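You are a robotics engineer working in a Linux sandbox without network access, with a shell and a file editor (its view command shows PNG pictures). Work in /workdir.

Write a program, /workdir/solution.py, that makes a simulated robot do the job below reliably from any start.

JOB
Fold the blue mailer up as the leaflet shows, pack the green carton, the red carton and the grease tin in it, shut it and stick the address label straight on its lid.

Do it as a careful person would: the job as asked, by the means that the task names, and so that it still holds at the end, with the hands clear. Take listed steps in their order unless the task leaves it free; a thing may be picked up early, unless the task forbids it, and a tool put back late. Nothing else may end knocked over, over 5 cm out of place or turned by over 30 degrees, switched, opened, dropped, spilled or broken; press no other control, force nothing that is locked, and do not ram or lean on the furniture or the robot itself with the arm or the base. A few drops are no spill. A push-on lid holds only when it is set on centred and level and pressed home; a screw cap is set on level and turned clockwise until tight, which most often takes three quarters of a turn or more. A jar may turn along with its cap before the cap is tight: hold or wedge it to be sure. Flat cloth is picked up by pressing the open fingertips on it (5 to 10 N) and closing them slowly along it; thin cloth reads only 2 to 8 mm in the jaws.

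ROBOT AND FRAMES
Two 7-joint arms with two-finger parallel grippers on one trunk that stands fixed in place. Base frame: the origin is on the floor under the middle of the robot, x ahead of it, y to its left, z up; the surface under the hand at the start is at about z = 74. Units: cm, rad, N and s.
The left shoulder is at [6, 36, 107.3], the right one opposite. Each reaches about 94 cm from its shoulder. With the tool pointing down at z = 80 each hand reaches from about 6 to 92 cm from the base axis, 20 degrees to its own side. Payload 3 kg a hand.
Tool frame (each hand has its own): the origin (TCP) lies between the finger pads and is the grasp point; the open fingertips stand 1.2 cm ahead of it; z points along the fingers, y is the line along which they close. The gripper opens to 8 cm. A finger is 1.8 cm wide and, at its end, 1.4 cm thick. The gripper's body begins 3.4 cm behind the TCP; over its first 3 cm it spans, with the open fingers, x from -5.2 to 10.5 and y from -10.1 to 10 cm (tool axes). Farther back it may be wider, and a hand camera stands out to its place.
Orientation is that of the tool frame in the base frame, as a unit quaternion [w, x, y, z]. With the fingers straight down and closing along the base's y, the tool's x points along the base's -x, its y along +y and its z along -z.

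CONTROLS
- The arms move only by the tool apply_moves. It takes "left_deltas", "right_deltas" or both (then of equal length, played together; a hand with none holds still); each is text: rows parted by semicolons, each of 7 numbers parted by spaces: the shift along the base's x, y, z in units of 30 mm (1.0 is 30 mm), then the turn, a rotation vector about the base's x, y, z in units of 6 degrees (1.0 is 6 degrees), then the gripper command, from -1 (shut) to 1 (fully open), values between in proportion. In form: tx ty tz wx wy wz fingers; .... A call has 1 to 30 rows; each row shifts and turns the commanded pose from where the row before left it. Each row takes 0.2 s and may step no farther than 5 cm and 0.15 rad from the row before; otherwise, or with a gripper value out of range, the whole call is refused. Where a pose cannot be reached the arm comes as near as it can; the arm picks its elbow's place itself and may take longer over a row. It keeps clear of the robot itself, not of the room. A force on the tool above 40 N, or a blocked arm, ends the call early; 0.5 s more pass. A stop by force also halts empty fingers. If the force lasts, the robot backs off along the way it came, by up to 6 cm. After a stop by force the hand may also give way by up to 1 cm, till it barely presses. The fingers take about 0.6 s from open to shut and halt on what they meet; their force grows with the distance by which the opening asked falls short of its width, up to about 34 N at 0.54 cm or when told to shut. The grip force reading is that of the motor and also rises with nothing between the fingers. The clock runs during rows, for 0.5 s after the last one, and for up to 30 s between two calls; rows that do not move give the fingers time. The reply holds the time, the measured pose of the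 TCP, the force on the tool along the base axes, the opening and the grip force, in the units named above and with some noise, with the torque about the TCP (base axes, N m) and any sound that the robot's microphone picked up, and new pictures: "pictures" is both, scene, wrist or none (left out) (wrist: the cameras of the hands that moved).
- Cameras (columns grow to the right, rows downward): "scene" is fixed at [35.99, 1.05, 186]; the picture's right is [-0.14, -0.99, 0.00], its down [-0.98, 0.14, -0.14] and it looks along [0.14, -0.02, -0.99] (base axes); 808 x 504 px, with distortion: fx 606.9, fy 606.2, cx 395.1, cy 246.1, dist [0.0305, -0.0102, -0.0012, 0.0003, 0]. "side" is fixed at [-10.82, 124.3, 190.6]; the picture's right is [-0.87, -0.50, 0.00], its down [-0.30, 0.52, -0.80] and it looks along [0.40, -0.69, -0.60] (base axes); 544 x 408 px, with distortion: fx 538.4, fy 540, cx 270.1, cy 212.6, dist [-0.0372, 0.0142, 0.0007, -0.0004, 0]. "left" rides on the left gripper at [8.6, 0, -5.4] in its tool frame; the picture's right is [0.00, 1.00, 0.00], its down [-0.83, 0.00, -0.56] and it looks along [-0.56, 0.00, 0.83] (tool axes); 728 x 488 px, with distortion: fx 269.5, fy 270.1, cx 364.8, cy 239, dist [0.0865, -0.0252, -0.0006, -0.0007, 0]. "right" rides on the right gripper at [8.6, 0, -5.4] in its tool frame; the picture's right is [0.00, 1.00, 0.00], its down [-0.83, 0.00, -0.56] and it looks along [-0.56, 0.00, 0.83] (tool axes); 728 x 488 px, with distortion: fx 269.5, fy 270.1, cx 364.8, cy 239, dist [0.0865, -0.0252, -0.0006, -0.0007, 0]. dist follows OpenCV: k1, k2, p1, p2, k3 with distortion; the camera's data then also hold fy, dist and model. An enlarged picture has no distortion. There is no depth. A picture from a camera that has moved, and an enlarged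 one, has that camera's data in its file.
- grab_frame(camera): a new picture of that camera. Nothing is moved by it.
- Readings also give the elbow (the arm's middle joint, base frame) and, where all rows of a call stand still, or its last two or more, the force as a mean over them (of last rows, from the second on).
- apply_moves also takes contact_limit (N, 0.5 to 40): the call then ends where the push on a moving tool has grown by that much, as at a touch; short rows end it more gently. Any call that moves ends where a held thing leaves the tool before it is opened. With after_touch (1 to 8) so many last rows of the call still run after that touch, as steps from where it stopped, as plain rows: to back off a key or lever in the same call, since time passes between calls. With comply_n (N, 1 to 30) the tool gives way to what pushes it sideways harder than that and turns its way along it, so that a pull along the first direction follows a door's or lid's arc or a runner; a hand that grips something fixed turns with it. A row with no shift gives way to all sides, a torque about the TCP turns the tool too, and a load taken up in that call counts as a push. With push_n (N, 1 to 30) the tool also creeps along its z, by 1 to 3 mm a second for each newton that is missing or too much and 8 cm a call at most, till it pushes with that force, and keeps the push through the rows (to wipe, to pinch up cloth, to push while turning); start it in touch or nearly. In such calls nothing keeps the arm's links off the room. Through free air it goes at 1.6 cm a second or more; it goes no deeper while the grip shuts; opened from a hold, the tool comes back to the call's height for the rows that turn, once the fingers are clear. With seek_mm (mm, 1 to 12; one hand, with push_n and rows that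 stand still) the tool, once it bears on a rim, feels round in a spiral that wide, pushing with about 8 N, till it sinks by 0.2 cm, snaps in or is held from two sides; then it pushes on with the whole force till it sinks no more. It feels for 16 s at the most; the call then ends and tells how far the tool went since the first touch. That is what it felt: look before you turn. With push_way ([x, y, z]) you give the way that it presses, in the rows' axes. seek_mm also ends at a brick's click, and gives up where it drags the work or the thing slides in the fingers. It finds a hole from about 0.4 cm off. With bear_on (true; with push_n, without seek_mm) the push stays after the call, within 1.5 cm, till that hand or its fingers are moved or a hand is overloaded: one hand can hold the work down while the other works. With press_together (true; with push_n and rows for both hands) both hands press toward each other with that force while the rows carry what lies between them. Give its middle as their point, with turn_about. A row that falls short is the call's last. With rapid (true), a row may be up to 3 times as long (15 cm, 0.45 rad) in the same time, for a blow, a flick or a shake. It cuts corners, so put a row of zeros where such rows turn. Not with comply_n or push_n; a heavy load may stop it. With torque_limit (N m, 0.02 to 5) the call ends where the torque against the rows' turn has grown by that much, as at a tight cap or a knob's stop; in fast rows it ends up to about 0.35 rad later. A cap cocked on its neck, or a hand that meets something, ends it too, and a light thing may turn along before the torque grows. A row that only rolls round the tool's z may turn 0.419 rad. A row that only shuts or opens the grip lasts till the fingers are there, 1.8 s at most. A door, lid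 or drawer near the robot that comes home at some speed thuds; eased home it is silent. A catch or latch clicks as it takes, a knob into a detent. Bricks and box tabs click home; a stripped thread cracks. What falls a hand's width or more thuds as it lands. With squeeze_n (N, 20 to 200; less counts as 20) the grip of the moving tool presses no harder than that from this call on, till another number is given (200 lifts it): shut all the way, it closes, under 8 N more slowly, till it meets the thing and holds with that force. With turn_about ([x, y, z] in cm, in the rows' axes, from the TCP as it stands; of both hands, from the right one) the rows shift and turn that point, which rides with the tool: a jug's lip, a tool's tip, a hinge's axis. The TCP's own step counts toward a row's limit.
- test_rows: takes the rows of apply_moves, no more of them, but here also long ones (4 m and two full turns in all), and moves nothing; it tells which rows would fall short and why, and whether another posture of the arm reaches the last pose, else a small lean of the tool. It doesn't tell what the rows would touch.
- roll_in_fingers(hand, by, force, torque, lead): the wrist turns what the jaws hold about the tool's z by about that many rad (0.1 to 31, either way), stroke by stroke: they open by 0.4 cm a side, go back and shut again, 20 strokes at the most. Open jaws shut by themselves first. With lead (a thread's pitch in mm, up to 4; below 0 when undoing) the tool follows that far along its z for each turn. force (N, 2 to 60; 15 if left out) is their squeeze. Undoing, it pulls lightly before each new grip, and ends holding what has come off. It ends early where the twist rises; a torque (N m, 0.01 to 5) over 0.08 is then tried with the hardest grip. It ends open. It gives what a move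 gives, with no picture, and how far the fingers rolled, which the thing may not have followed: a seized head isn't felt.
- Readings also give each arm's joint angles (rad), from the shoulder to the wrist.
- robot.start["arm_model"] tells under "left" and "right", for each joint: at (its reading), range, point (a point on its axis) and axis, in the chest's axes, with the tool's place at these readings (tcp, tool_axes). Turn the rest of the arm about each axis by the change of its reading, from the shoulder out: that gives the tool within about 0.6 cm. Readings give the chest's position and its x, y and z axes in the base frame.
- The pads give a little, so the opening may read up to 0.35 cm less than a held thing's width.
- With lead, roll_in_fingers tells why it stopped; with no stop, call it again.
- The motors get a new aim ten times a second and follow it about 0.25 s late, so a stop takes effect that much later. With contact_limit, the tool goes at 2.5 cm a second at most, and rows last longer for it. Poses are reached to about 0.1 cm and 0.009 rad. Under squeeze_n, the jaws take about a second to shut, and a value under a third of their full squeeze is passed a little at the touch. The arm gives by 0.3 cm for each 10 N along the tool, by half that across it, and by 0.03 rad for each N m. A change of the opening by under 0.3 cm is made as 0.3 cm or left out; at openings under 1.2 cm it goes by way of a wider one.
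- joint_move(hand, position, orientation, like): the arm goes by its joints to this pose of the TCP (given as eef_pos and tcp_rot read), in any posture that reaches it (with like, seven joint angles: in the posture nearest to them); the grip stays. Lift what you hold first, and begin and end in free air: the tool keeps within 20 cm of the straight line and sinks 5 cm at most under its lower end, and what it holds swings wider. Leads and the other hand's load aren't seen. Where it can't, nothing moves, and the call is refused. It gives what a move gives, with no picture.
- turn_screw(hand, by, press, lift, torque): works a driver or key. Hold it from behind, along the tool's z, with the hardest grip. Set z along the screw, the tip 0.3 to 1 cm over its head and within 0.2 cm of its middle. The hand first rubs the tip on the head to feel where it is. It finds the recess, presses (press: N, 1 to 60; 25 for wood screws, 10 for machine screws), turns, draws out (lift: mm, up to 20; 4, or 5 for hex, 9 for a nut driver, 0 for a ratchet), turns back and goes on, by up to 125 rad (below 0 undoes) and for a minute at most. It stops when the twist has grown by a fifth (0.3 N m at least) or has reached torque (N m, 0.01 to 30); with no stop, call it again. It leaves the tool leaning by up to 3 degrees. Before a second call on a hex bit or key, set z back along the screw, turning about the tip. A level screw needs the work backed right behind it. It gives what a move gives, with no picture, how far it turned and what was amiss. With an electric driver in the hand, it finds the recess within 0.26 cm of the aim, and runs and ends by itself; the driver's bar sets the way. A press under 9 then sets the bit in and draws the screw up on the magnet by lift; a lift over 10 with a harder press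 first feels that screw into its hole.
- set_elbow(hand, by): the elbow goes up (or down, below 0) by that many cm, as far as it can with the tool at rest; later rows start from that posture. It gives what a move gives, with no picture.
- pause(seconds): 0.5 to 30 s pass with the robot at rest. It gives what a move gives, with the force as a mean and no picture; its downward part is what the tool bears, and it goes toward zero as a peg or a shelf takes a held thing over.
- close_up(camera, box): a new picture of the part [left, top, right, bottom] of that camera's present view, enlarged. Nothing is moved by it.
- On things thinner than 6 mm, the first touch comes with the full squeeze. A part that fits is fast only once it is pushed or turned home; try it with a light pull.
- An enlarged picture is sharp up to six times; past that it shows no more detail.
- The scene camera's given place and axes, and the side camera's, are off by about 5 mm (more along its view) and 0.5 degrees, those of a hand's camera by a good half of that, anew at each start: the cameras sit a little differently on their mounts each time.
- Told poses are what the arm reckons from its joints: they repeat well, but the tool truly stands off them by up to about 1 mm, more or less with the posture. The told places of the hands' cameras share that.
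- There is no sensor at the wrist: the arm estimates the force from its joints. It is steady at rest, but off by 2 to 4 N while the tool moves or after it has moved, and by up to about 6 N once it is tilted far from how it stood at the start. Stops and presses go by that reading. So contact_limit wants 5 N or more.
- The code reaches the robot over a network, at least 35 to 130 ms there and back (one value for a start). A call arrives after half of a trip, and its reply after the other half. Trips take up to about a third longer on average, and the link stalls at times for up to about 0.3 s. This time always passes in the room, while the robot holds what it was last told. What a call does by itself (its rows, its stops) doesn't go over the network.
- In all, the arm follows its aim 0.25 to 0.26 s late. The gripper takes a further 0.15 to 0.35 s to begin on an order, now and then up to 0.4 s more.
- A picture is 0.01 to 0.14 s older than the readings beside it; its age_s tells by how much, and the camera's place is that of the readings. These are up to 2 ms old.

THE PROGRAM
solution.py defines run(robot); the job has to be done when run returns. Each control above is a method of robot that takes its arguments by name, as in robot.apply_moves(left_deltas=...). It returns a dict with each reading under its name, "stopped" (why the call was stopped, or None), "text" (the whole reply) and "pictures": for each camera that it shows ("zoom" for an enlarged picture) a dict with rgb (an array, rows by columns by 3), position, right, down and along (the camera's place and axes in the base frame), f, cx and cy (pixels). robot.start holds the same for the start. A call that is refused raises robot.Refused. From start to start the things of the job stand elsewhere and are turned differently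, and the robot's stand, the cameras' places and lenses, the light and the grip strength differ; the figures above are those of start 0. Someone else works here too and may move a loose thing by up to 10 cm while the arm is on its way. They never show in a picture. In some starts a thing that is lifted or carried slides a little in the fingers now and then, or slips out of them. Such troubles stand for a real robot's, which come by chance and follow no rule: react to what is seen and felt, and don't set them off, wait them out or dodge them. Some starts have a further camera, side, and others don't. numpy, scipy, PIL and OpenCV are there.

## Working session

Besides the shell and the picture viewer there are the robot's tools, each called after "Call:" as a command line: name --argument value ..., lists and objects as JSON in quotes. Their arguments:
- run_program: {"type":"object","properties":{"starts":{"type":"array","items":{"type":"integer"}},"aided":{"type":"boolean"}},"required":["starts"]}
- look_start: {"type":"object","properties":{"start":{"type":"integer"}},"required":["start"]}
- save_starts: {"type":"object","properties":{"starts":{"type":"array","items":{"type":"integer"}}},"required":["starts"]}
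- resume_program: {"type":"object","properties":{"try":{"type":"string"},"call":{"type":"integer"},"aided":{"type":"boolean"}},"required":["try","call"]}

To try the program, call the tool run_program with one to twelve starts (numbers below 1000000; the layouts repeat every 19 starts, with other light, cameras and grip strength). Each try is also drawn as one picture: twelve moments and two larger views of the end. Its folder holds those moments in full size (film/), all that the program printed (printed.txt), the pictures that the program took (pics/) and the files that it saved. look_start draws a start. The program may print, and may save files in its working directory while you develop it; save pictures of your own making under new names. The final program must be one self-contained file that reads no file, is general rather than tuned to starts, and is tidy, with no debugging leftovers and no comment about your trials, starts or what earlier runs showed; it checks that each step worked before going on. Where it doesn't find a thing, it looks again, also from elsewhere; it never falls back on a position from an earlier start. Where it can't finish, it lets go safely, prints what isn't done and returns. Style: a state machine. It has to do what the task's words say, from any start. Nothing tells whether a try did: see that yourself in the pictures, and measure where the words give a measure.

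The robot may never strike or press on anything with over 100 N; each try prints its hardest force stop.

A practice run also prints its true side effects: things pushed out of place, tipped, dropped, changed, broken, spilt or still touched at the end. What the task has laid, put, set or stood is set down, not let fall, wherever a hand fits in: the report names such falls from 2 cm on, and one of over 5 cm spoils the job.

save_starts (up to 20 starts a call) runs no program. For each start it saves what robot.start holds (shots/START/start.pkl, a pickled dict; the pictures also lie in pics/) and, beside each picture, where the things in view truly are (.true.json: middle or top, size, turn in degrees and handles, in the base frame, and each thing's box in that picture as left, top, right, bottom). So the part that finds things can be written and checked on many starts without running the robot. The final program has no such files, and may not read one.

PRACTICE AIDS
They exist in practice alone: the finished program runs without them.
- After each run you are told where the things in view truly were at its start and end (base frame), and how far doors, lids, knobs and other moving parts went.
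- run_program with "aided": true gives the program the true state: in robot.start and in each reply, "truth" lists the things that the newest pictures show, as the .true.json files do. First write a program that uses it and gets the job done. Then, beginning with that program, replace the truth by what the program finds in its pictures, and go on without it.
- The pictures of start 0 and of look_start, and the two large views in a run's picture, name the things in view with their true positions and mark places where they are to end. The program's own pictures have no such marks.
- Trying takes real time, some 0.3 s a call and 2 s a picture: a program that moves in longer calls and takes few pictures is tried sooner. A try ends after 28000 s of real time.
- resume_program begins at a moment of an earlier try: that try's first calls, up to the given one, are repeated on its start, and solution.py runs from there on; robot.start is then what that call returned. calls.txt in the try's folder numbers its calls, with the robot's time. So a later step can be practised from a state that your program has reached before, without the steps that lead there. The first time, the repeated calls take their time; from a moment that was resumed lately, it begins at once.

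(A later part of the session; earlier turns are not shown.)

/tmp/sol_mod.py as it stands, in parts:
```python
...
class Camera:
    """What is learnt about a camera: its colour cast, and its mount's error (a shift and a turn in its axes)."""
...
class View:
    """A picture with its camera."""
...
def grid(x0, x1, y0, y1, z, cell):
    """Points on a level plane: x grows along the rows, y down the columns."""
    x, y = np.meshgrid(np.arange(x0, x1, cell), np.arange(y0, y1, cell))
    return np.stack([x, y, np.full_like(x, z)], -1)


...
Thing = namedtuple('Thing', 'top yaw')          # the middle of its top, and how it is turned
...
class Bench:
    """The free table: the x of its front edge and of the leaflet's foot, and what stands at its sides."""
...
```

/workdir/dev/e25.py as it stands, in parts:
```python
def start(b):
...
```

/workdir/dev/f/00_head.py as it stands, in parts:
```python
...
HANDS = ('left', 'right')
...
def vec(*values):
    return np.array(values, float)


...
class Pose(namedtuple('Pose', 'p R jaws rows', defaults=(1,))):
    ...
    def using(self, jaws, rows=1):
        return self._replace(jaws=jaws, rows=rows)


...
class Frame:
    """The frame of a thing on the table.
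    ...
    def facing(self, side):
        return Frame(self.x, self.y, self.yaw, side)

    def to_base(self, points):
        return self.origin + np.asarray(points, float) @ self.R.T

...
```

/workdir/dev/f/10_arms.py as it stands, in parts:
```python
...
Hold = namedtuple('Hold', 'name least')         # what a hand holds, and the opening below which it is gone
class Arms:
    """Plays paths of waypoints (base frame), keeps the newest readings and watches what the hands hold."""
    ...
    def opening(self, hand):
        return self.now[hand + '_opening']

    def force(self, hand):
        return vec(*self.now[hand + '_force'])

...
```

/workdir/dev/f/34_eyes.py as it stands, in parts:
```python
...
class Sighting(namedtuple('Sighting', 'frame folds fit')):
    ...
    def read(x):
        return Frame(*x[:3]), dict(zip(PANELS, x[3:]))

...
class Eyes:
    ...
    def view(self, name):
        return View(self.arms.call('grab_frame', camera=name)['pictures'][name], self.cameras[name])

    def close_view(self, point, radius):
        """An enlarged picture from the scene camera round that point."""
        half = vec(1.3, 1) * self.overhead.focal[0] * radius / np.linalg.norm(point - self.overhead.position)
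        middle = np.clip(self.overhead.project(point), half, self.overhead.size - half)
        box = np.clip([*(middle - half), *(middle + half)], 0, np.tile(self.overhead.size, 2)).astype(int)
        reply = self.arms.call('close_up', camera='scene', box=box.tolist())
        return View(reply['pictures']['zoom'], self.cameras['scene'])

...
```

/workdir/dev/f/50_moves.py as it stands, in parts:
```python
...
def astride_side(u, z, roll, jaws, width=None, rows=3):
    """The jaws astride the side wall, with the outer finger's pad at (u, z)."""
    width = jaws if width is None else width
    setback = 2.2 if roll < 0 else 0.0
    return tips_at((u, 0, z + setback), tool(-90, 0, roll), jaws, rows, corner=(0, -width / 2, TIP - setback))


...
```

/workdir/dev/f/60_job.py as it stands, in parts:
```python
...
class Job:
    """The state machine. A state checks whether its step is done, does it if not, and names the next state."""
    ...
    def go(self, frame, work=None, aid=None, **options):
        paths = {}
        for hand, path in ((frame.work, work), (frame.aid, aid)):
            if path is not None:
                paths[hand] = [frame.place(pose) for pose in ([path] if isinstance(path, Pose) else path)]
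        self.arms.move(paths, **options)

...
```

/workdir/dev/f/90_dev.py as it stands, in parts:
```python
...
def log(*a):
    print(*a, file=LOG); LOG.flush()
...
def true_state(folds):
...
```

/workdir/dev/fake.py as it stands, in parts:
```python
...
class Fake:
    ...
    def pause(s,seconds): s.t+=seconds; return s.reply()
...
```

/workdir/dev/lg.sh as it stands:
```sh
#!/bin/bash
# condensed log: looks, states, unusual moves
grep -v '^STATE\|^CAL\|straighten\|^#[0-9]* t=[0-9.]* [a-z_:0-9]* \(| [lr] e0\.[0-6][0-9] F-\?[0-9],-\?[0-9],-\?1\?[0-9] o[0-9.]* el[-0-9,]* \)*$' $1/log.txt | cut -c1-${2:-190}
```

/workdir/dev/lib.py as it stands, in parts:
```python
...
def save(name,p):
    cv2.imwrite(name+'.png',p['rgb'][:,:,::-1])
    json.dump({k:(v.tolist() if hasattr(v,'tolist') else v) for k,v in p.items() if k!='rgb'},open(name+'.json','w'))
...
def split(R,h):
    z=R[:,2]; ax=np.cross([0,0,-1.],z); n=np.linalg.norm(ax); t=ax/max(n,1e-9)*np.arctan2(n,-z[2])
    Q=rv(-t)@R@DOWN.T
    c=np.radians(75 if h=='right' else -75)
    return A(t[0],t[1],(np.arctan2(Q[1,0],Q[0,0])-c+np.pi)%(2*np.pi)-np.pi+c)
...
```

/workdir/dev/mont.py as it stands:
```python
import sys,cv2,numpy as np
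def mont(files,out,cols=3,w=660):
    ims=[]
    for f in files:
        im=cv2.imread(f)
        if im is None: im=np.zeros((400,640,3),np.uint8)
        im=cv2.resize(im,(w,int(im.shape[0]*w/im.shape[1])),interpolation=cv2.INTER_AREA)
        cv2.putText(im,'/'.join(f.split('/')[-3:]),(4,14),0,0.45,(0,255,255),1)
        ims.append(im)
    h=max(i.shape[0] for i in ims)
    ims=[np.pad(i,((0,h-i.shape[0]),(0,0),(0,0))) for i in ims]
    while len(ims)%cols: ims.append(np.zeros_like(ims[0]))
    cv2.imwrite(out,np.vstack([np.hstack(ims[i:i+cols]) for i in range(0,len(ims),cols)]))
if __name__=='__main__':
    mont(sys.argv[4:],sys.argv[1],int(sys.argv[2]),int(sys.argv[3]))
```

```bash
cd /workdir && sed -n 1449,1462p solution.py; for s in 32 34 29 28 31 24 23; do echo "=== $s"; grep -n 'raise_side\|prop_back\|lock_side\|leave_front' runs/096_start$s/log.txt | head -14 | cut -c1-170; done
```

```text
    def lock_side(self, frame):
        """Sinks the jaws astride the wall, shuts them on it and rocks them till both tabs are home."""
        self.go(frame, [astride_side(10.6, 6.2, 15, 5.4), astride_side(10.4, 4.5, 12, 5.4),
                        astride_side(10.3, 3.1, 0, 5.4, rows=4)])
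        clicks = self.arms.clicks
        self.go(frame, [astride_side(10.1, 3.2, 0, jaws) for jaws in (4.6, 3.8, 3.0, 2.2)])
        self.go(frame, astride_side(10, 3.2, 0, 0, 1.6))
        for roll in (3, 5, 7, 9):
            self.go(frame, astride_side(10, 3.2, roll, 0, 1.0))
            if self.arms.opening(frame.work) < 1.0:
                break
        self.go(frame, [astride_side(10, 3.2, -roll, 0, (0.92 + 2.2 * sin(roll)) / cos(roll))
                        for roll in (0, 5, 10, 15)])
=== 32
46:#44 t=94 leave_front_wall:1238 | l e0.04 F-1,-2,0 o3.47 el24,23 
47:#45 t=96 leave_front_wall:1240 | l e0.05 F2,0,0 o3.47 el17,27 
65:#63 t=148 leave_front_wall:1238 | l e0.07 F1,1,-1 o3.47 el24,25 
66:#64 t=149 leave_front_wall:1240 | l e0.09 F2,0,-2 o3.47 el15,29 
95:#97 t=243 raise_side:1435 | l e0.06 F0,-2,0 o0.00 el21,32 | r e0.09 F2,0,-4 o0.27 el21,-31 
96:#98 t=245 raise_side:1436 | l e0.24 F2,8,-1 o0.00 el28,30 
97:#99 t=248 raise_side:1437 | l e0.06 F2,3,0 o0.00 el28,29 | r e0.21 F-1,-2,5 o0.27 el25,-29 
98:#100 t=251 raise_side:1439 | l e0.09 F0,2,0 o0.00 el24,23 
99:#101 t=253 raise_side:1442 | l e0.05 F4,-2,0 o5.34 el24,24 
100:#102 t=255 raise_side:1443 | l e0.07 F1,1,4 o5.34 el28,24 
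101:#103 t=257 leave_front_wall:1238 | r e0.05 F1,1,-3 o3.47 el25,-28 
102:#104 t=259 leave_front_wall:1240 | r e0.06 F0,-2,-2 o3.98 el9,-35 
103:#105 t=265 prop_back_wall:1447 | r e0.04 F2,2,-2 o0.00 el27,-31 
104:#106 t=267 lock_side:1452 | l e4.40 F3,-1,6 o5.34 el28,23 stopped in row 7 (left hand): the force on the tool passed its limit at 45 N (the readings are 
=== 34
51:#48 t=124 leave_front_wall:1238 | l e0.09 F0,1,2 o3.47 el19,20 
52:#49 t=126 leave_front_wall:1240 | l e0.07 F2,2,-1 o3.47 el13,27 
81:#82 t=216 raise_side:1435 | l e0.04 F0,0,1 o0.00 el17,33 | r e0.09 F0,0,0 o0.27 el17,-30 
82:#83 t=218 raise_side:1436 | l e0.30 F0,6,1 o0.00 el25,29 
83:#84 t=221 raise_side:1437 | l e0.10 F-2,4,1 o0.00 el25,28 | r e0.17 F1,-2,6 o0.27 el22,-28 
84:#85 t=224 raise_side:1439 | l e0.03 F1,2,1 o0.00 el21,23 
85:#86 t=226 raise_side:1442 | l e0.08 F0,2,1 o5.38 el21,24 
86:#87 t=229 raise_side:1443 | l e0.11 F-1,1,3 o5.38 el26,26 
87:#88 t=230 leave_front_wall:1238 | r e0.01 F-1,-1,0 o3.47 el22,-28 
88:#89 t=233 leave_front_wall:1240 | r e0.10 F1,0,2 o3.97 el4,-37 
89:#90 t=238 prop_back_wall:1447 | r e0.02 F2,-1,0 o0.00 el23,-31 
90:#91 t=240 lock_side:1452 | l e4.36 F-1,2,6 o5.39 el26,25 stopped in row 7 (left hand): the force on the tool passed its limit at 50 N (the readings are 
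110:#112 t=273 raise_side:1435 | l e0.10 F1,0,2 o0.00 el17,33 | r e0.08 F2,-1,-1 o0.27 el18,-30 
111:#113 t=276 raise_side:1436 | l e0.08 F1,1,1 o0.00 el26,31 
=== 29
44:#43 t=97 leave_front_wall:1238 | l e0.06 F1,0,2 o3.49 el21,22 
45:#44 t=99 leave_front_wall:1240 | l e0.06 F2,0,0 o3.49 el15,27 
63:#62 t=149 leave_front_wall:1238 | l e0.06 F0,-1,1 o3.49 el21,23 
64:#63 t=151 leave_front_wall:1240 | l e0.04 F1,-2,1 o3.49 el14,28 
95:#97 t=248 raise_side:1435 | l e0.04 F0,-1,0 o0.00 el22,33 | r e0.12 F-3,-2,1 o0.27 el23,-32 
96:#98 t=250 raise_side:1436 | l e0.23 F1,4,0 o0.00 el29,30 
97:#99 t=253 raise_side:1437 | l e0.07 F0,1,2 o0.00 el29,29 | r e0.16 F-3,-3,1 o0.29 el27,-30 
98:#100 t=256 raise_side:1439 | l e0.04 F-1,1,0 o0.00 el24,23 
99:#101 t=258 raise_side:1442 | l e0.06 F1,0,1 o5.38 el25,24 
100:#102 t=260 raise_side:1443 | l e0.04 F-1,0,2 o5.38 el26,21 
101:#103 t=262 leave_front_wall:1238 | r e0.06 F-3,-2,-2 o3.49 el27,-29 
102:#104 t=264 leave_front_wall:1240 | r e0.10 F0,-1,-3 o3.99 el11,-33 
103:#105 t=270 prop_back_wall:1447 | r e0.01 F-1,-3,0 o0.00 el28,-32 
104:#106 t=273 lock_side:1452 | l e0.06 F0,0,2 o5.40 el26,17 
=== 28
46:#44 t=99 leave_front_wall:1238 | l e0.04 F0,-2,2 o3.49 el22,25 
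47:#45 t=101 leave_front_wall:1240 | l e0.04 F1,-1,0 o3.49 el14,29 
65:#63 t=152 leave_front_wall:1238 | l e0.03 F1,-1,2 o3.49 el21,26 
66:#64 t=153 leave_front_wall:1240 | l e0.06 F1,-1,0 o3.49 el12,30 
95:#97 t=244 raise_side:1435 | l e0.04 F0,-1,-2 o0.00 el19,35 | r e0.08 F1,1,0 o0.27 el21,-29 
96:#98 t=247 raise_side:1436 | l e0.26 F2,2,0 o0.00 el27,32 
97:#99 t=250 raise_side:1437 | l e0.06 F1,2,0 o0.00 el27,31 | r e0.16 F1,-1,4 o0.29 el25,-26 
98:#100 t=252 raise_side:1439 | l e0.06 F1,0,0 o0.00 el22,26 
99:#101 t=254 raise_side:1442 | l e0.05 F2,1,4 o5.39 el22,27 
100:#102 t=256 raise_side:1443 | l e0.07 F1,-2,5 o5.39 el24,24 
101:#103 t=258 leave_front_wall:1238 | r e0.14 F0,0,2 o3.49 el25,-26 
102:#104 t=260 leave_front_wall:1240 | r e0.14 F1,1,2 o3.98 el9,-33 
103:#105 t=266 prop_back_wall:1447 | r e0.15 F2,0,0 o0.00 el26,-30 
104:#106 t=269 lock_side:1452 | l e0.05 F1,-1,1 o5.41 el24,19 
=== 31
58:#57 t=135 leave_front_wall:1238 | l e0.05 F0,0,2 o3.48 el23,23 
59:#58 t=137 leave_front_wall:1240 | l e0.05 F0,-1,0 o3.48 el15,28 
90:#92 t=233 raise_side:1435 | l e0.02 F0,0,2 o0.00 el22,32 | r e0.06 F0,0,-2 o0.29 el22,-33 
91:#93 t=236 raise_side:1436 | l e0.26 F0,7,1 o0.00 el29,29 
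92:#94 t=239 raise_side:1437 | l e0.12 F0,4,1 o0.00 el29,28 | r e0.11 F1,-4,2 o0.29 el26,-31 
93:#95 t=242 raise_side:1439 | l e0.06 F0,2,1 o0.00 el24,22 
94:#96 t=243 raise_side:1442 | l e0.04 F0,-1,3 o5.36 el25,23 
95:#97 t=245 raise_side:1443 | l e0.06 F1,2,3 o5.33 el26,20 
96:#98 t=247 leave_front_wall:1238 | r e0.09 F1,-1,0 o3.48 el26,-31 
97:#99 t=249 leave_front_wall:1240 | r e0.03 F1,-1,0 o3.98 el10,-34 
98:#100 t=255 prop_back_wall:1447 | r e0.08 F1,-1,0 o0.00 el28,-33 
99:#101 t=258 lock_side:1452 | l e0.09 F2,-1,4 o5.38 el26,15 
100:#102 t=261 lock_side:1455 | l e0.09 F1,-3,0 o2.24 el26,16 
101:#103 t=263 lock_side:1456 | l e0.21 F0,-2,5 o1.72 el26,16 
=== 24
47:#45 t=96 leave_front_wall:1238 | l e0.04 F2,0,0 o3.46 el23,28 
48:#46 t=98 leave_front_wall:1240 | l e0.07 F0,0,0 o3.46 el14,30 
66:#64 t=148 leave_front_wall:1238 | l e0.07 F-1,-3,-1 o3.50 el23,29 
67:#65 t=151 leave_front_wall:1240 | l e0.03 F-1,-2,-1 o3.50 el11,31 
96:#98 t=242 raise_side:1435 | l e0.12 F-2,-2,0 o0.00 el19,35 | r e0.10 F2,0,-1 o0.27 el21,-27 
97:#99 t=244 raise_side:1436 | l e0.29 F0,4,-1 o0.00 el27,33 
98:#100 t=247 raise_side:1437 | l e0.08 F-2,2,0 o0.00 el27,32 | r e0.18 F1,-2,6 o0.27 el25,-25 
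99:#101 t=250 raise_side:1439 | l e0.03 F0,1,0 o0.00 el21,28 
100:#102 t=252 raise_side:1442 | l e0.07 F1,-1,0 o5.36 el21,28 
101:#103 t=254 raise_side:1443 | l e0.09 F0,-1,2 o5.40 el24,25 
102:#104 t=255 leave_front_wall:1238 | r e0.02 F2,1,2 o3.50 el25,-25 
103:#105 t=258 leave_front_wall:1240 | r e0.08 F1,-1,1 o3.99 el9,-33 
104:#106 t=263 prop_back_wall:1447 | r e0.09 F1,0,1 o0.00 el26,-28 
105:#107 t=266 lock_side:1452 | l e0.04 F2,0,0 o5.40 el24,20 
=== 23
52:#47 t=96 leave_front_wall:1238 | r e0.09 F0,0,0 o3.48 el24,-27 
53:#48 t=98 leave_front_wall:1240 | r e0.09 F2,-1,0 o3.48 el15,-30 
71:#66 t=146 leave_front_wall:1238 | l e0.08 F0,1,0 o3.48 el24,27 
72:#67 t=148 leave_front_wall:1240 | l e0.13 F1,0,-1 o3.48 el14,29 
101:#100 t=238 raise_side:1435 | l e0.12 F-1,0,0 o0.00 el21,33 | r e0.11 F0,0,-3 o0.26 el22,-31 
102:#101 t=241 raise_side:1436 | l e0.25 F0,6,0 o0.00 el28,31 
103:#102 t=244 raise_side:1437 | l e0.08 F0,3,-2 o0.00 el28,30 | r e0.18 F0,-1,3 o0.26 el26,-28 
104:#103 t=247 raise_side:1439 | l e0.14 F0,1,0 o0.00 el24,24 
105:#104 t=248 raise_side:1442 | l e0.09 F1,1,0 o5.35 el24,25 
106:#105 t=251 raise_side:1443 | l e0.15 F0,0,2 o5.38 el26,22 
107:#106 t=252 leave_front_wall:1238 | r e0.09 F1,1,0 o3.48 el26,-28 
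108:#107 t=255 leave_front_wall:1240 | r e0.06 F1,0,0 o3.96 el9,-34 
109:#108 t=260 prop_back_wall:1447 | r e0.07 F1,-2,-1 o0.00 el27,-31 
110:#109 t=263 lock_side:1452 | l e0.13 F0,1,1 o5.38 el26,17 
```

```bash
cd /workdir && cat dev/mk.sh; cat dev/ed.py; sed -n 1,80p dev/f/30_sight.py; grep -n '^STATE' runs/096_start32/log.txt | sed -n 8,9p | cut -c1-1500; sed -n 100,108p runs/096_start32/calls.txt | cut -c1-250; ls runs/096_start32 runs/096_start32/film
```

```text
#!/bin/bash
cd /workdir/dev/f; cat [0-6]*.py "$@" > /workdir/solution.py; python3 -m py_compile /workdir/solution.py
def sub(f,a,b,n=1):
    if '/' not in f:
        import glob; f=glob.glob('/workdir/dev/f/'+f+'*')[0]
    s=open(f).read(); assert s.count(a)>=1,(f,a); assert n==0 or s.count(a)==1,('many',f,a); open(f,'w').write(s.replace(a,b))
# ---------------------------------------------------------------- pictures

def ramp(values, low, high):
    return np.clip((values - low) / (high - low), 0, 1)


# For each colour: how much a pixel has of it (1 surely, 0 surely not, between for greys), told from
# its blue tint, its green tint and its lightness; and the channel mix that drops across its edges.
Colour = namedtuple('Colour', 'share mix')
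BLUE = Colour(lambda blue, green, light: ramp(blue - 2 * np.maximum(green - 0.2, 0), -0.4, 0.7), (-1, 0, 1))
GREEN = Colour(lambda blue, green, light: ramp(green, 0.05, 0.35) * ramp(blue - 1.2 * green, 0.6, 0.3), (-1, 1, 0))
RED = Colour(lambda blue, green, light: ramp(-green, 0.1, 0.4), (1, -1, 0))
WHITE = Colour(lambda blue, green, light: ramp(light, -0.5, 0.1) * ramp(np.abs(blue), 0.4, 0.2), (0, 0, 1))
WOOD = Colour(lambda blue, green, light: ramp(-blue, 0.15, 0.3) * ramp(np.abs(green), 0.25, 0.15), (1, 0, -1))


class Camera:
    """What is learnt about a camera: its colour cast, and its mount's error (a shift and a turn in its axes)."""

    def __init__(self):
        self.cast, self.mount = 0.0, np.zeros(6)

    def balance(self, views):
        """Sets the cast so that the table's wood gets its usual tint."""
        self.cast = 0.0
        blue = np.concatenate([view.tints()[0][::4, ::4].ravel() for view in views])
        self.cast = float(np.median(blue[(blue > -0.9) & (blue < -0.2)])) + 0.45


class View:
    """A picture with its camera."""

    def __init__(self, picture, camera):
        self.camera, self.rgb = camera, picture['rgb'].astype(np.float32)
        self.told_position = vec(*picture['position'])
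        self.told_axes = np.array([picture['right'], picture['down'], picture['along']], float)
        self.focal = vec(picture['f'], picture.get('fy', picture['f']))
        self.centre = vec(picture['cx'], picture['cy'])
        self.dist = vec(*picture['dist']) if picture.get('dist') is not None else np.zeros(5)
        self.size = vec(*self.rgb.shape[1::-1])
        self.shares = {}

    @property
    def position(self):
        return self.told_position + self.camera.mount[:3] @ self.told_axes

    def project(self, points):
        """Pixels of points in the base frame; far outside the picture for those behind the camera."""
        seen = (np.asarray(points, float) - self.position) @ (rot(self.camera.mount[3:]) @ self.told_axes).T
        flat = seen[..., :2] / np.maximum(seen[..., 2:], 1e-3)
        x, y = flat[..., 0], flat[..., 1]
        k1, k2, p1, p2, k3 = self.dist
        r2 = x * x + y * y
        gain = 1 + r2 * (k1 + r2 * (k2 + r2 * k3))
        bent = np.stack([x * gain + 2 * p1 * x * y + p2 * (r2 + 2 * x * x),
                         y * gain + p1 * (r2 + 2 * y * y) + 2 * p2 * x * y], -1)
        return np.where(r2[..., None] < 2.9, self.centre + self.focal * bent, -1e4)

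    def shows(self, pixels, margin=0):
        return ((pixels >= margin) & (pixels <= self.size - 1 - margin)).all(-1)

    def tints(self):
        red, green, blue = cv2.split(np.log(cv2.GaussianBlur(self.rgb, (0, 0), 0.6) + 8))
        return blue - red - self.camera.cast, green - (red + blue) / 2, green - np.percentile(green[::8, ::8], 60)

    def share(self, colour):
        if colour not in self.shares:
            self.shares[colour] = colour.share(*self.tints()).astype(np.float32)
        return self.shares[colour]

    def plan(self, colour, points):
        """The colour's share at a grid of points; NaN where they are out of the picture."""
        pixels = self.project(points)
        return np.where(self.shows(pixels), sample(self.share(colour), pixels), np.nan)


def sample(image, pixels):
    return cv2.remap(image, pixels.astype(np.float32), None, cv2.INTER_LINEAR, borderMode=cv2.BORDER_REPLICATE)


51:STATE {"state": "square_up", "call": 49, "mailer": [50.49, -4.44, -90.02], "folds": {"floor": -0.0, "front": 86.01984967620186, "back": -0.3106650551775057, "lid": 0.0, "tuck": 0.0, "right outer": 0.0, "right top": 0.0, "right inner": 0.0, "right front ear": -12.493614074280257, "right back ear": 0.0, "right wing": 0.0, "left outer": 0.0, "left top": 0.0, "left inner": 0.0, "left front ear": -12.821715301973624, "left back ear": 0.0, "left wing": 0.0}, "hoped": {"floor": 0.0, "back": 0.0, "front": 86.83117615672423}, "to_do": ["fold the mailer", "pack the green carton", "pack the red carton", "pack the grease tin", "shut the lid", "stick the label"], "side": -1, "tabs": 0, "squeezes": 0, "lean": 0.0, "interrupted": null, "held": {}, "places": {"green carton": [62.5, 28.0, 76.4], "red carton": [62.5, 28.0, 76.4], "grease tin": [62.5, 28.0, 76.4]}}
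53:STATE {"state": "back_wall", "call": 49, "mailer": [50.49, -4.44, -90.02], "folds": {"floor": -0.0, "front": 86.01984967620186, "back": -0.3106650551775057, "lid": 0.0, "tuck": 0.0, "right outer": 0.0, "right top": 0.0, "right inner": 0.0, "right front ear": -12.493614074280257, "right back ear": 0.0, "right wing": 0.0, "left outer": 0.0, "left top": 0.0, "left inner": 0.0, "left front ear": -12.821715301973624, "left back ear": 0.0, "left wing": 0.0}, "hoped": {"floor": 0.0, "back": 0.0, "front": 86.83117615672423}, "to_do": ["fold the mailer", "pack the green carton", "pack the red carton", "pack the grease tin", "shut the lid", "stick the label"], "side": -1, "tabs": 0, "squeezes": 0, "lean": 0.0, "interrupted": null, "held": {}, "places": {"green carton": [62.5, 28.0, 76.4], "red carton": [62.5, 28.0, 76.4], "grease tin": [62.5, 28.0, 76.4]}}
100 251.2 s apply_moves
101 252.8 s apply_moves
102 255.4 s apply_moves
103 256.8 s apply_moves
104 259.3 s apply_moves
105 265.1 s apply_moves
106 267.0 s apply_moves
107 269.6 s apply_moves
108 270.8 s apply_moves
runs/096_start32:
calls.txt
film
film.png
log.txt
looks.jsonl
pics
printed.txt
solution.py

runs/096_start32/film:
00_0s.png
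01_44s.png
02_84s.png
03_141s.png
04_210s.png
05_302s.png
06_379s.png
07_524s.png
08_725s.png
09_947s.png
10_1053s.png
11_1215s.png
```

```bash
cd /workdir && cat > dev/res.py <<'EOF'
# usage: res.py RUN CALL [custom.py] [STOP=state] : builds a dev solution that resumes the job
import sys, json, subprocess, re
run, call = sys.argv[1], int(sys.argv[2])
custom = next((a for a in sys.argv[3:] if a.endswith('.py')), None)
stop = next((a[5:] for a in sys.argv[3:] if a.startswith('STOP=')), None)
first = next((a[6:] for a in sys.argv[3:] if a.startswith('STATE=')), None)
L = open(f'/workdir/{run}/log.txt').read().split('\n')
cal = next(l for l in L if l.startswith('CAL'))[4:]
i = cal.index('} [') + 1
st = [json.loads(l[6:]) for l in L if l.startswith('STATE')]
st = [s for s in st if s['call'] <= call][-1]
code = f'''
_CAMS, _B, _S = json.loads({cal[:i]!r}), json.loads({cal[i:]!r}), json.loads({json.dumps(st)!r})
STOP = {stop!r}
def _survey(self):
    e = self.eyes
    for n, c in _CAMS.items(): e.cameras[n].cast, e.cameras[n].mount = c[0], vec(*c[1:])
    e.overhead = e.view('scene'); e.table = grid(_B[0] - 4, _B[1], -62, 66, 0, 0.25)
    self.bench = Bench(_B[0], _B[1], Frame(*_B[2]), Thing(vec(*_B[3]), _B[4]))
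    self.mailer = Frame(*_S['mailer'])
    for k in 'folds hoped to_do side tabs squeezes lean interrupted'.split(): setattr(self, k, _S[k])
    self.places = {{k: vec(*v) for k, v in _S['places'].items()}}
    self.arms.held = {{k: Hold(*v) for k, v in _S['held'].items()}}
    for h in HANDS:
        if self.arms.opening(h) < .4: self.arms.aim[h] = self.arms.aim[h].using(0)
        elif h in self.arms.held: self.arms.aim[h] = self.arms.aim[h].using(4.3)
    log('CAL', json.dumps(_CAMS), json.dumps(_B))
    if 'custom' in globals():
        r = custom(self)
        if not r: raise Halt
        return r
    return {first or st['state']!r}
Job.survey = _survey
_init = Arms.__init__
def _i(self, robot):
    robot.start.update(robot.pause(seconds=0.5)); _init(self, robot)
Arms.__init__ = _i
def snap(job, name, cams=('scene', 'left', 'right'), r=16):
    from PIL import Image
    for c in cams:
        v = job.eyes.close_view(job.mailer.to_base((0, 0, 5)), r) if c == 'scene' else job.eyes.view(c) if c != 'side' else View(job.arms.call('grab_frame', camera='side')['pictures']['side'], Camera())
        Image.fromarray(v.rgb.astype('uint8')).save(f'{{name}}_{{c}}.png')
'''
if custom: code += open(custom).read()
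open('/workdir/dev/f/92_res.py', 'w').write(code)
subprocess.run(['/workdir/dev/mk.sh', '90_dev.py', '91_truth.py', '92_res.py'])
print(st['state'], st['call'], st['mailer'])
EOF
cat > /tmp/c1.py <<'EOF'
def custom(job):
    job.mailer = Frame(59.96, -9.46, -89.91); frame = job.mailer.facing(-1)
    snap(job, 'a')
    job.go(frame, astride_side(10.6, 6.2, 15, 5.4)); snap(job, 'b')
    for z in (5.7, 5.2, 4.8, 4.5):
        job.go(frame, astride_side(10.4, z, 12, 5.4)); log(z, job.arms.now['left_torque'])
        if np.linalg.norm(job.arms.force('left')) > 15: break
    snap(job, 'c')
    log(true_state(job.folds))
EOF
python3 dev/res.py runs/096_start32 105 /tmp/c1.py
```

```text
side_wall 74 [50.32, -4.6, -90.25]
```

Call:
resume_program --try "096_start32" --call 105 --aided true

```text
start 32: the program ran to its end; ended at 283 s after 18 calls; force stops 0; side effects: none; picture: runs/097_start32/film.png
truly, at the start (base frame, cm): blue mailer middle [52.3, -2.0, 74.1], turned -116.0 degrees; green carton middle [54.5, 28.8, 75.6], turned 83.0 degrees; blue mailer inside top [52.7, -2.2, 74.3], turned -116.0 degrees; red carton middle [62.3, 27.9, 75.6], turned 83.0 degrees; grease tin middle [69.8, 27.0, 75.6], turned 83.0 degrees; address label middle [54.0, -44.9, 81.5], turned -76.0 degrees; order board middle [62.5, 27.8, 74.4], turned 83.0 degrees; blue mailer left inner wall middle [61.3, 16.7, 74.1], turned to 0.0 degrees (shut 90.0, open 0.0); blue mailer left front ear middle [49.4, 12.7, 74.1], turned to -0.0 degrees (shut 90.0, open 0.0); blue mailer left wall top middle [59.7, 13.4, 74.1], turned to 0.0 degrees (shut 90.0, open 0.0); blue mailer right lid wing middle [63.7, -20.0, 74.1], turned to 0.0 degrees (shut 90.0, open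 0.0); blue mailer right back ear middle [55.2, -16.7, 74.1], turned to 0.0 degrees (shut 90.0, open 0.0); blue mailer left outer wall middle [58.1, 10.0, 74.1], turned to -0.0 degrees (shut 90.0, open 0.0); label feeder middle [58.2, -43.8, 77.7], turned -76.0 degrees; blue mailer lid middle [68.6, -9.8, 74.1], turned to -0.0 degrees (shut 90.0, open 0.0); blue mailer tuck flap middle [76.3, -13.5, 74.1], turned to -0.0 degrees (shut 90.0, open 0.0)
truly, at the end (base frame, cm): blue mailer middle [59.6, -10.0, 74.1], turned -93.0 degrees; green carton middle [54.5, 28.8, 75.6], turned 83.0 degrees; blue mailer inside top [60.0, -10.0, 74.3], turned -93.0 degrees; red carton middle [62.3, 27.9, 75.6], turned 83.0 degrees; grease tin middle [69.8, 27.0, 75.6], turned 83.0 degrees; address label middle [54.0, -44.9, 81.5], turned -76.0 degrees; blue mailer right lid wing middle [66.8, -21.6, 86.3], turned to 1.5 degrees (shut 90.0, open 0.0); label feeder middle [58.2, -43.8, 77.7], turned -76.0 degrees; blue mailer tuck flap middle [68.9, -10.5, 94.8], turned to 1.3 degrees (shut 90.0, open 0.0); blue mailer right inner wall middle [58.4, -30.7, 74.2], turned to -0.0 degrees (shut 90.0, open 0.0); blue mailer right back ear middle [65.2, -22.3, 77.4], turned to -1.1 degrees (shut 90.0, open 0.0); blue mailer right front ear middle [52.4, -21.5, 77.4], turned to -13.2 degrees (shut 90.0, open 0.0); order board middle [62.5, 27.8, 74.4], turned 83.0 degrees; blue mailer right wall top middle [58.6, -27.0, 74.2], turned to -0.0 degrees (shut 90.0, open 0.0); blue mailer lid middle [67.5, -10.4, 86.3], turned to 1.3 degrees (shut 90.0, open 0.0); blue mailer right outer wall middle [58.8, -23.2, 74.2], turned to 0.0 degrees (shut 90.0, open 0.0)
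truly, parts that move: blue mailer left inner wall turns from 90 (shut) to 0 (open) degrees: 0 at the start, 0 to 15.2 on the way, 2.9 at the end; blue mailer left front ear turns from 90 (shut) to 0 (open) degrees: -0 at the start, -27.9 to 132 on the way, 82.9 at the end; blue mailer left wall top turns from 90 (shut) to 0 (open) degrees: 0 at the start, -0.5 to 73.5 on the way, 40.9 at the end; blue mailer right lid wing turns from 90 (shut) to 0 (open) degrees: 0 at the start, 0 to 4 on the way, 1.5 at the end; blue mailer right back ear turns from 90 (shut) to 0 (open) degrees: 0 at the start, -1.2 to 0.9 on the way, -1.1 at the end; blue mailer left outer wall turns from 90 (shut) to 0 (open) degrees: -0 at the start, -0 to 90.3 on the way, 49.8 at the end; blue mailer lid turns from 90 (shut) to 0 (open) degrees: -0 at the start, -0 to 12.8 on the way, 1.3 at the end; blue mailer tuck flap turns from 90 (shut) to 0 (open) degrees: -0 at the start, -0 to 3.5 on the way, 1.3 at the end
Not done: fold the mailer, pack the green carton, pack the red carton, pack the grease tin, shut the lid, stick the label
```

```bash
cd /workdir && cut -c1-260 runs/097_start32/log.txt | grep -v 'STATE\|CAL'; R=runs/097_start32; python3 dev/mont.py v/m1.png 3 1800 $R/{a,b,c}_{scene,left,right}.png
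```

```text
#5 t=269  | l e0.70 F-2,0,15 o5.34 el28,24 
#9 t=271  | l e1.24 F-2,1,23 o5.30 el28,23 
5.7 [0.59, 0.57, 0.12]
(<<run_path>.Frame object at 0x7f92c91078a0>, {'front': 85.7, 'back': 89.7, 'lid': 1.2, 'right back ear': -1.1, 'right wing': 1.5, 'left outer': 87.7, 'left top': 73.5, 'left inner': 10.9, 'left front ear': 89.2, 'left back ear': 89.3, 'left wing': 0.0})
#13 t=275 withdraw:1756 | l e0.05 F1,0,1 o7.25 el28,23 | r e0.04 F1,2,-2 o1.99 el27,-31 
#14 t=276 withdraw:1756 | l e1.29 F0,-1,1 o7.25 el27,24 | r e0.05 F0,0,-2 o1.99 el25,-32 
#15 t=277 withdraw:1756 | l e0.05 F2,-1,0 o7.25 el26,24 | r e0.05 F0,1,-2 o1.99 el25,-32 
#16 t=279 withdraw:1756 | l e0.07 F1,-1,0 o7.25 el18,31 | r e0.08 F0,1,-1 o1.99 el24,-35 
#17 t=283 withdraw:1759 | l e0.10 F2,0,0 o7.25 el12,37 | r e0.04 F-1,1,-2 o1.99 el12,-37 
```

View /workdir/v/m1.png

```text
read_image /workdir/v/m1.png failed: ret.returncode=1, ret.stderr=b'convert: the picture is 5400x3618 pixels; each side may be at most 4096\n'
```

```bash
cd /workdir && R=runs/097_start32; python3 dev/mont.py v/m1.png 3 600 $R/{a,b,c}_{scene,left,right}.png
```

```text
(no output)
```

View /workdir/v/m1.png

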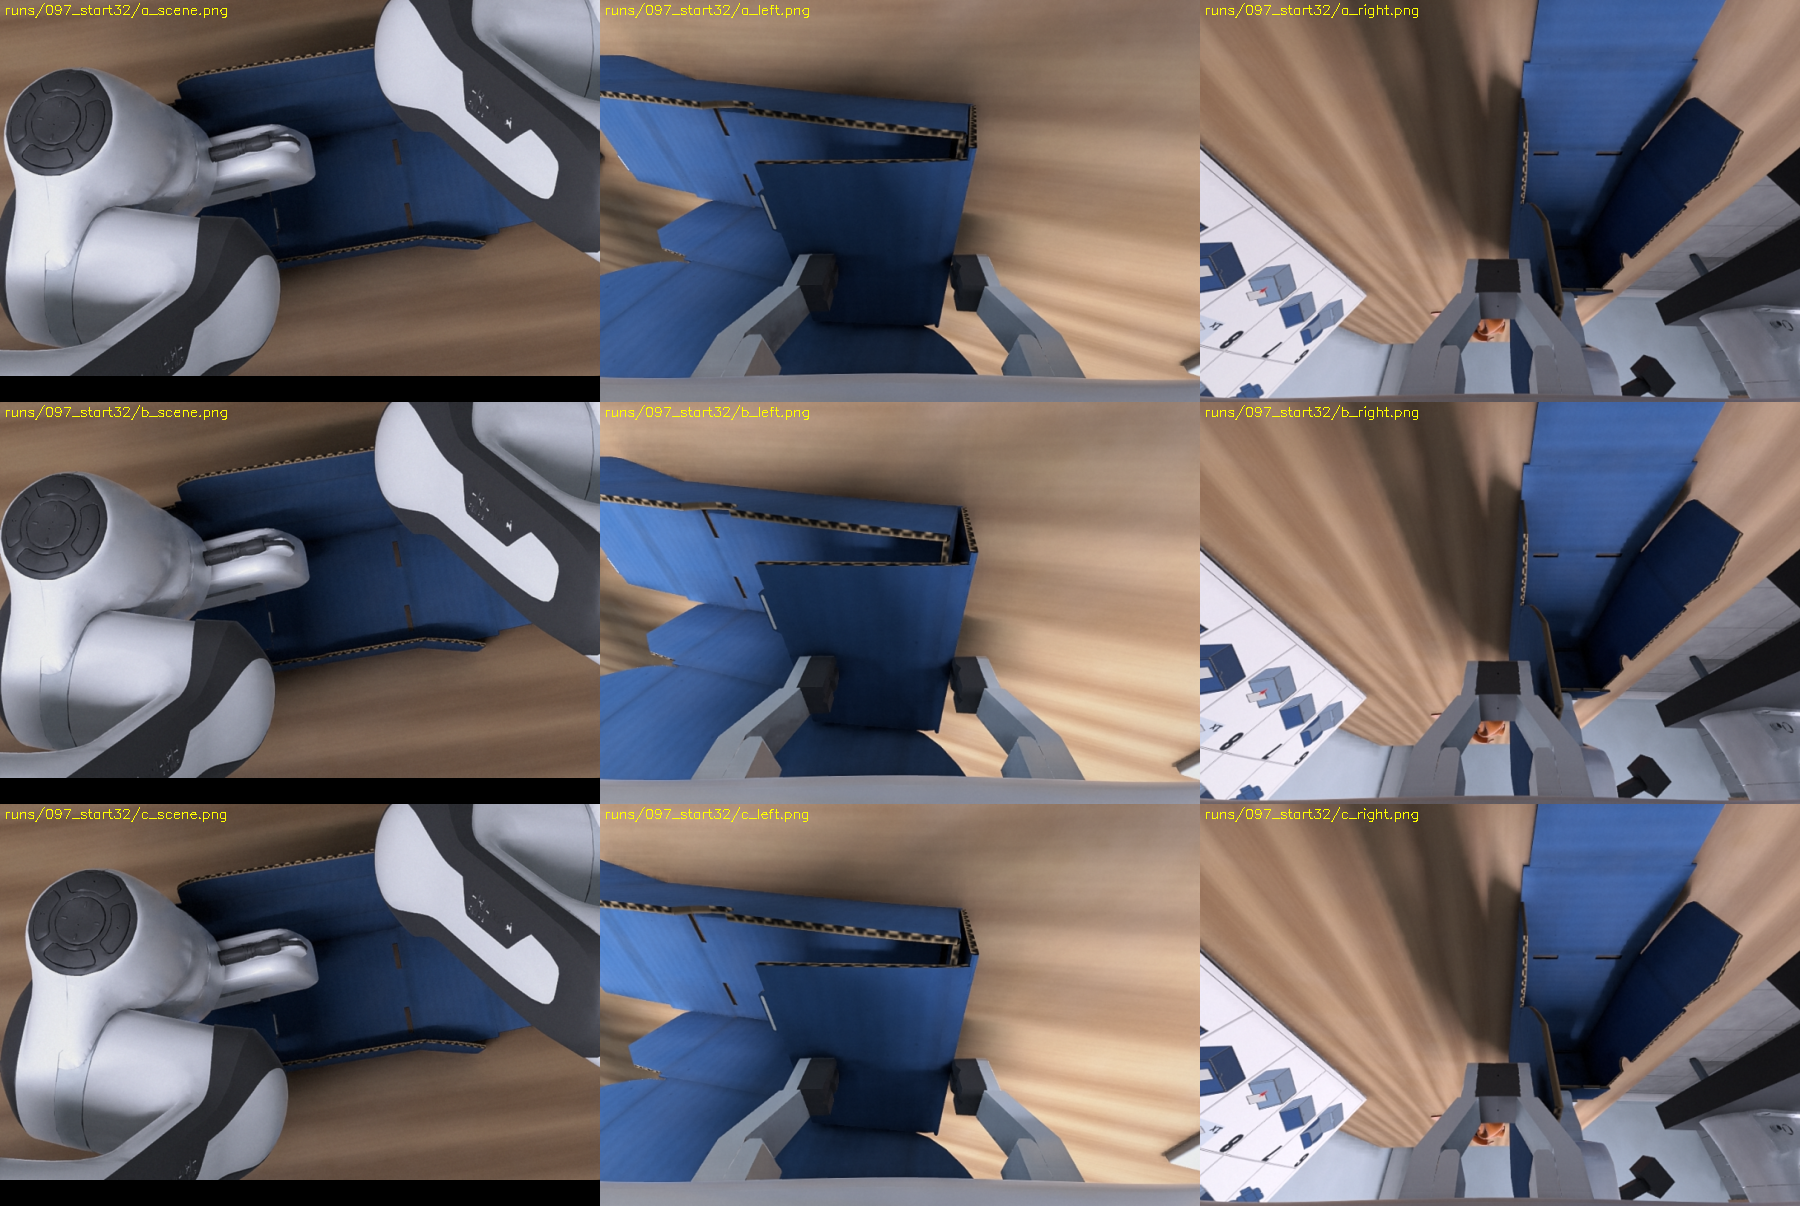

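```bash
cd /workdir && grep -v '^STATE' runs/096_start20/log.txt | awk '/== take_label/{f=1} f' | head -24 | cut -c1-330; grep -h 'HELD\|STUCK' runs/096_start*/log.txt | cut -c1-200; dev/lg.sh runs/096_start23 240 | grep -B4 -A6 TROUBLE | head -30
```

```text
== take_label call 333
      FIND address label 3 (array([ 39.32, -39.86,  81.62]), np.float64(-73.3)) ([39.4, -39.8, 81.5], -73.0, 0)
#337 t=659 take_label:1655 | r e0.13 F0,1,0 o2.97 el6,-35 
      FIND address label 2 (array([ 39.31, -39.88,  81.67]), np.float64(-73.4)) ([39.4, -39.8, 81.5], -73.0, 0)
#340 t=662 take_label:1657 | r e3.88 F-1,0,0 o2.97 el4,-52  ached as far as the arm can: row 10 (row 10: the arm would meet the robot's body; short by 0.8 cm and 0.0 rad)
#341 t=663 take_label:1657 | r e3.89 F-2,1,0 o2.97 el4,-52  ached as far as the arm can: row 1 (row 1: the arm would meet the robot's body; short by 2.4 cm and 0.017 rad)
#342 t=664 take_label:1657 | r e3.89 F-2,1,0 o2.97 el4,-52  ached as far as the arm can: row 1 (row 1: the arm would meet the robot's body; short by 3.1 cm and 0.017 rad)
TROUBLE a hand cannot reach its aim
== recover call 342
#343 t=665 withdraw:1756 | r e0.01 F-2,1,0 o4.97 el4,-52 
#344 t=667 withdraw:1756 | r e0.02 F-1,0,-1 o4.97 el1,-49 
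#345 t=669 withdraw:1756 | r e0.05 F-1,-1,-2 o4.97 el-5,-37 
#346 t=670 withdraw:1759 | l e0.12 F-1,0,2 o6.48 el12,37 | r e22.59 F-2,-2,0 o4.97 el1,-40  far as the arm can: row 2 (row 2: joint 5, 6 at its end (1 is at the shoulder); short by 1.9 cm and 0.052 rad)
#347 t=671 withdraw:1759 | l e0.14 F-1,0,2 o6.48 el12,37 | r e22.20 F-2,-1,-1 o4.97 el2,-40   far as the arm can: row 1 (row 1: joint 5, 6 at its end (1 is at the shoulder); short by 2.7 cm and 0.07 rad)
#348 t=672 withdraw:1759 | l e0.13 F0,1,1 o6.48 el12,37 | r e21.92 F-1,-1,-1 o4.97 el2,-40   far as the arm can: row 1 (row 1: joint 5, 6 at its end (1 is at the shoulder); short by 2.5 cm and 0.07 rad)
#349 t=672 withdraw:1759 | l e0.09 F0,1,1 o6.48 el12,37 | r e21.57 F-2,-1,0 o4.97 el2,-41   far as the arm can: row 1 (row 1: joint 5, 6 at its end (1 is at the shoulder); short by 2.4 cm and 0.07 rad)
#350 t=673 withdraw:1759 | l e0.09 F0,1,1 o6.48 el12,37 | r e21.29 F-2,-1,0 o4.97 el3,-41   far as the arm can: row 1 (row 1: joint 5, 6 at its end (1 is at the shoulder); short by 2.3 cm and 0.07 rad)
#351 t=674 withdraw:1759 | l e0.14 F0,-1,1 o6.48 el12,37 | r e20.97 F-2,-1,0 o4.97 el3,-41   far as the arm can: row 1 (row 1: joint 5, 6 at its end (1 is at the shoulder); short by 2.1 cm and 0.07 rad)
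#352 t=675 withdraw:1759 | l e0.08 F0,0,1 o6.48 el12,37 | r e20.74 F-2,-1,-1 o4.97 el3,-41  far as the arm can: row 1 (row 1: joint 5, 6 at its end (1 is at the shoulder); short by 4.3 cm and 0.122 rad)
TROUBLE a hand cannot reach its aim
== recover call 352
#353 t=677 withdraw:1756 | r e0.01 F-1,-1,-1 o6.97 el3,-41 
#354 t=678 withdraw:1756 | r e2.85 F-1,0,-1 o6.97 el3,-41  s far as the arm can: row 1 (row 1: joint 5, 6 at its end (1 is at the shoulder); short by 0.9 cm and 0.0 rad)
#355 t=678 withdraw:1756 | r e2.70 F0,-1,-1 o6.97 el3,-41  far as the arm can: row 1 (row 1: joint 5, 6 at its end (1 is at the shoulder); short by 1.7 cm and 0.017 rad)
      HELD [ 0.   -0.39  0.  ] [-0.17  0.    0.42] (array([0.14, 0.27, 3.28]), -89.0, 40)
      STUCK [ 1.72 -0.54  7.04 -0.  ]
      STUCK [ 1.72 -0.54  7.05  0.08]
      HELD [0.   0.09 0.  ] [ 0.    0.   -0.91] (array([-0.09,  0.26,  4.53]), -91.0, 46)
      STUCK [ 1.95 -0.69  7.01  0.29]
      STUCK [ 1.97 -0.67  6.99  0.35]
      HELD [0.   0.24 0.  ] [0.03 0.   0.22] (array([-0.15,  0.29,  3.25]), -91.0, 44)
      STUCK [ 2.01 -0.63  7.04  0.12]
      STUCK [ 2.02 -0.64  7.03  0.13]
      HELD [0.   0.01 0.  ] [ 0.02  0.   -0.53] (array([-0.04,  0.26,  4.11]), -91.0, 39)
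      STUCK [ 2.03 -0.56  6.99  0.02]
      STUCK [ 2.04 -0.6   7.01  0.17]
      HELD [ 0.   -0.11  0.  ] [-0.26  0.   -0.4 ] (array([0.05, 0.24, 4.16]), -93.0, 40)
      STUCK [ 1.64 -0.36  7.13  0.24]
      STUCK [ 1.65 -0.35  7.13  0.32]
== front_wall call 9
== overhang call 9
      LOOK approach:1216<overhang:1291 [41.62, -3.1, -73.57] d=0.02 s=0.73 ERR=0.03 | 
#14 t=19 overhang:1293 | l e0.12 F0,0,0 o0.00 el24,26 | r e0.18 F0,-2,3 o0.00 el28,-27 stopped in row 19 (left hand): the force on the tool passed its limit at 40 N (the readings are
TROUBLE stopped in row 19 (left hand): the force on the tool passed its limit at 40 N (the readings are from after the stop); the commanded pose is now the measured one
== recover call 14
      LOOK stand_back:1209<recover:1735 [41.28, -3.24, -73.27] d=0.42 s=0.95 ERR=0.05 | 
== overhang call 22
== front_wall call 22
      LOOK approach:1216<front_wall:1315 [41.29, -3.24, -73.23] d=0.02 s=0.73 ERR=0.08 | 
#27 t=39 front_wall:1316 | r e0.70 F-2,-6,19 o7.94 el27,-25 
```

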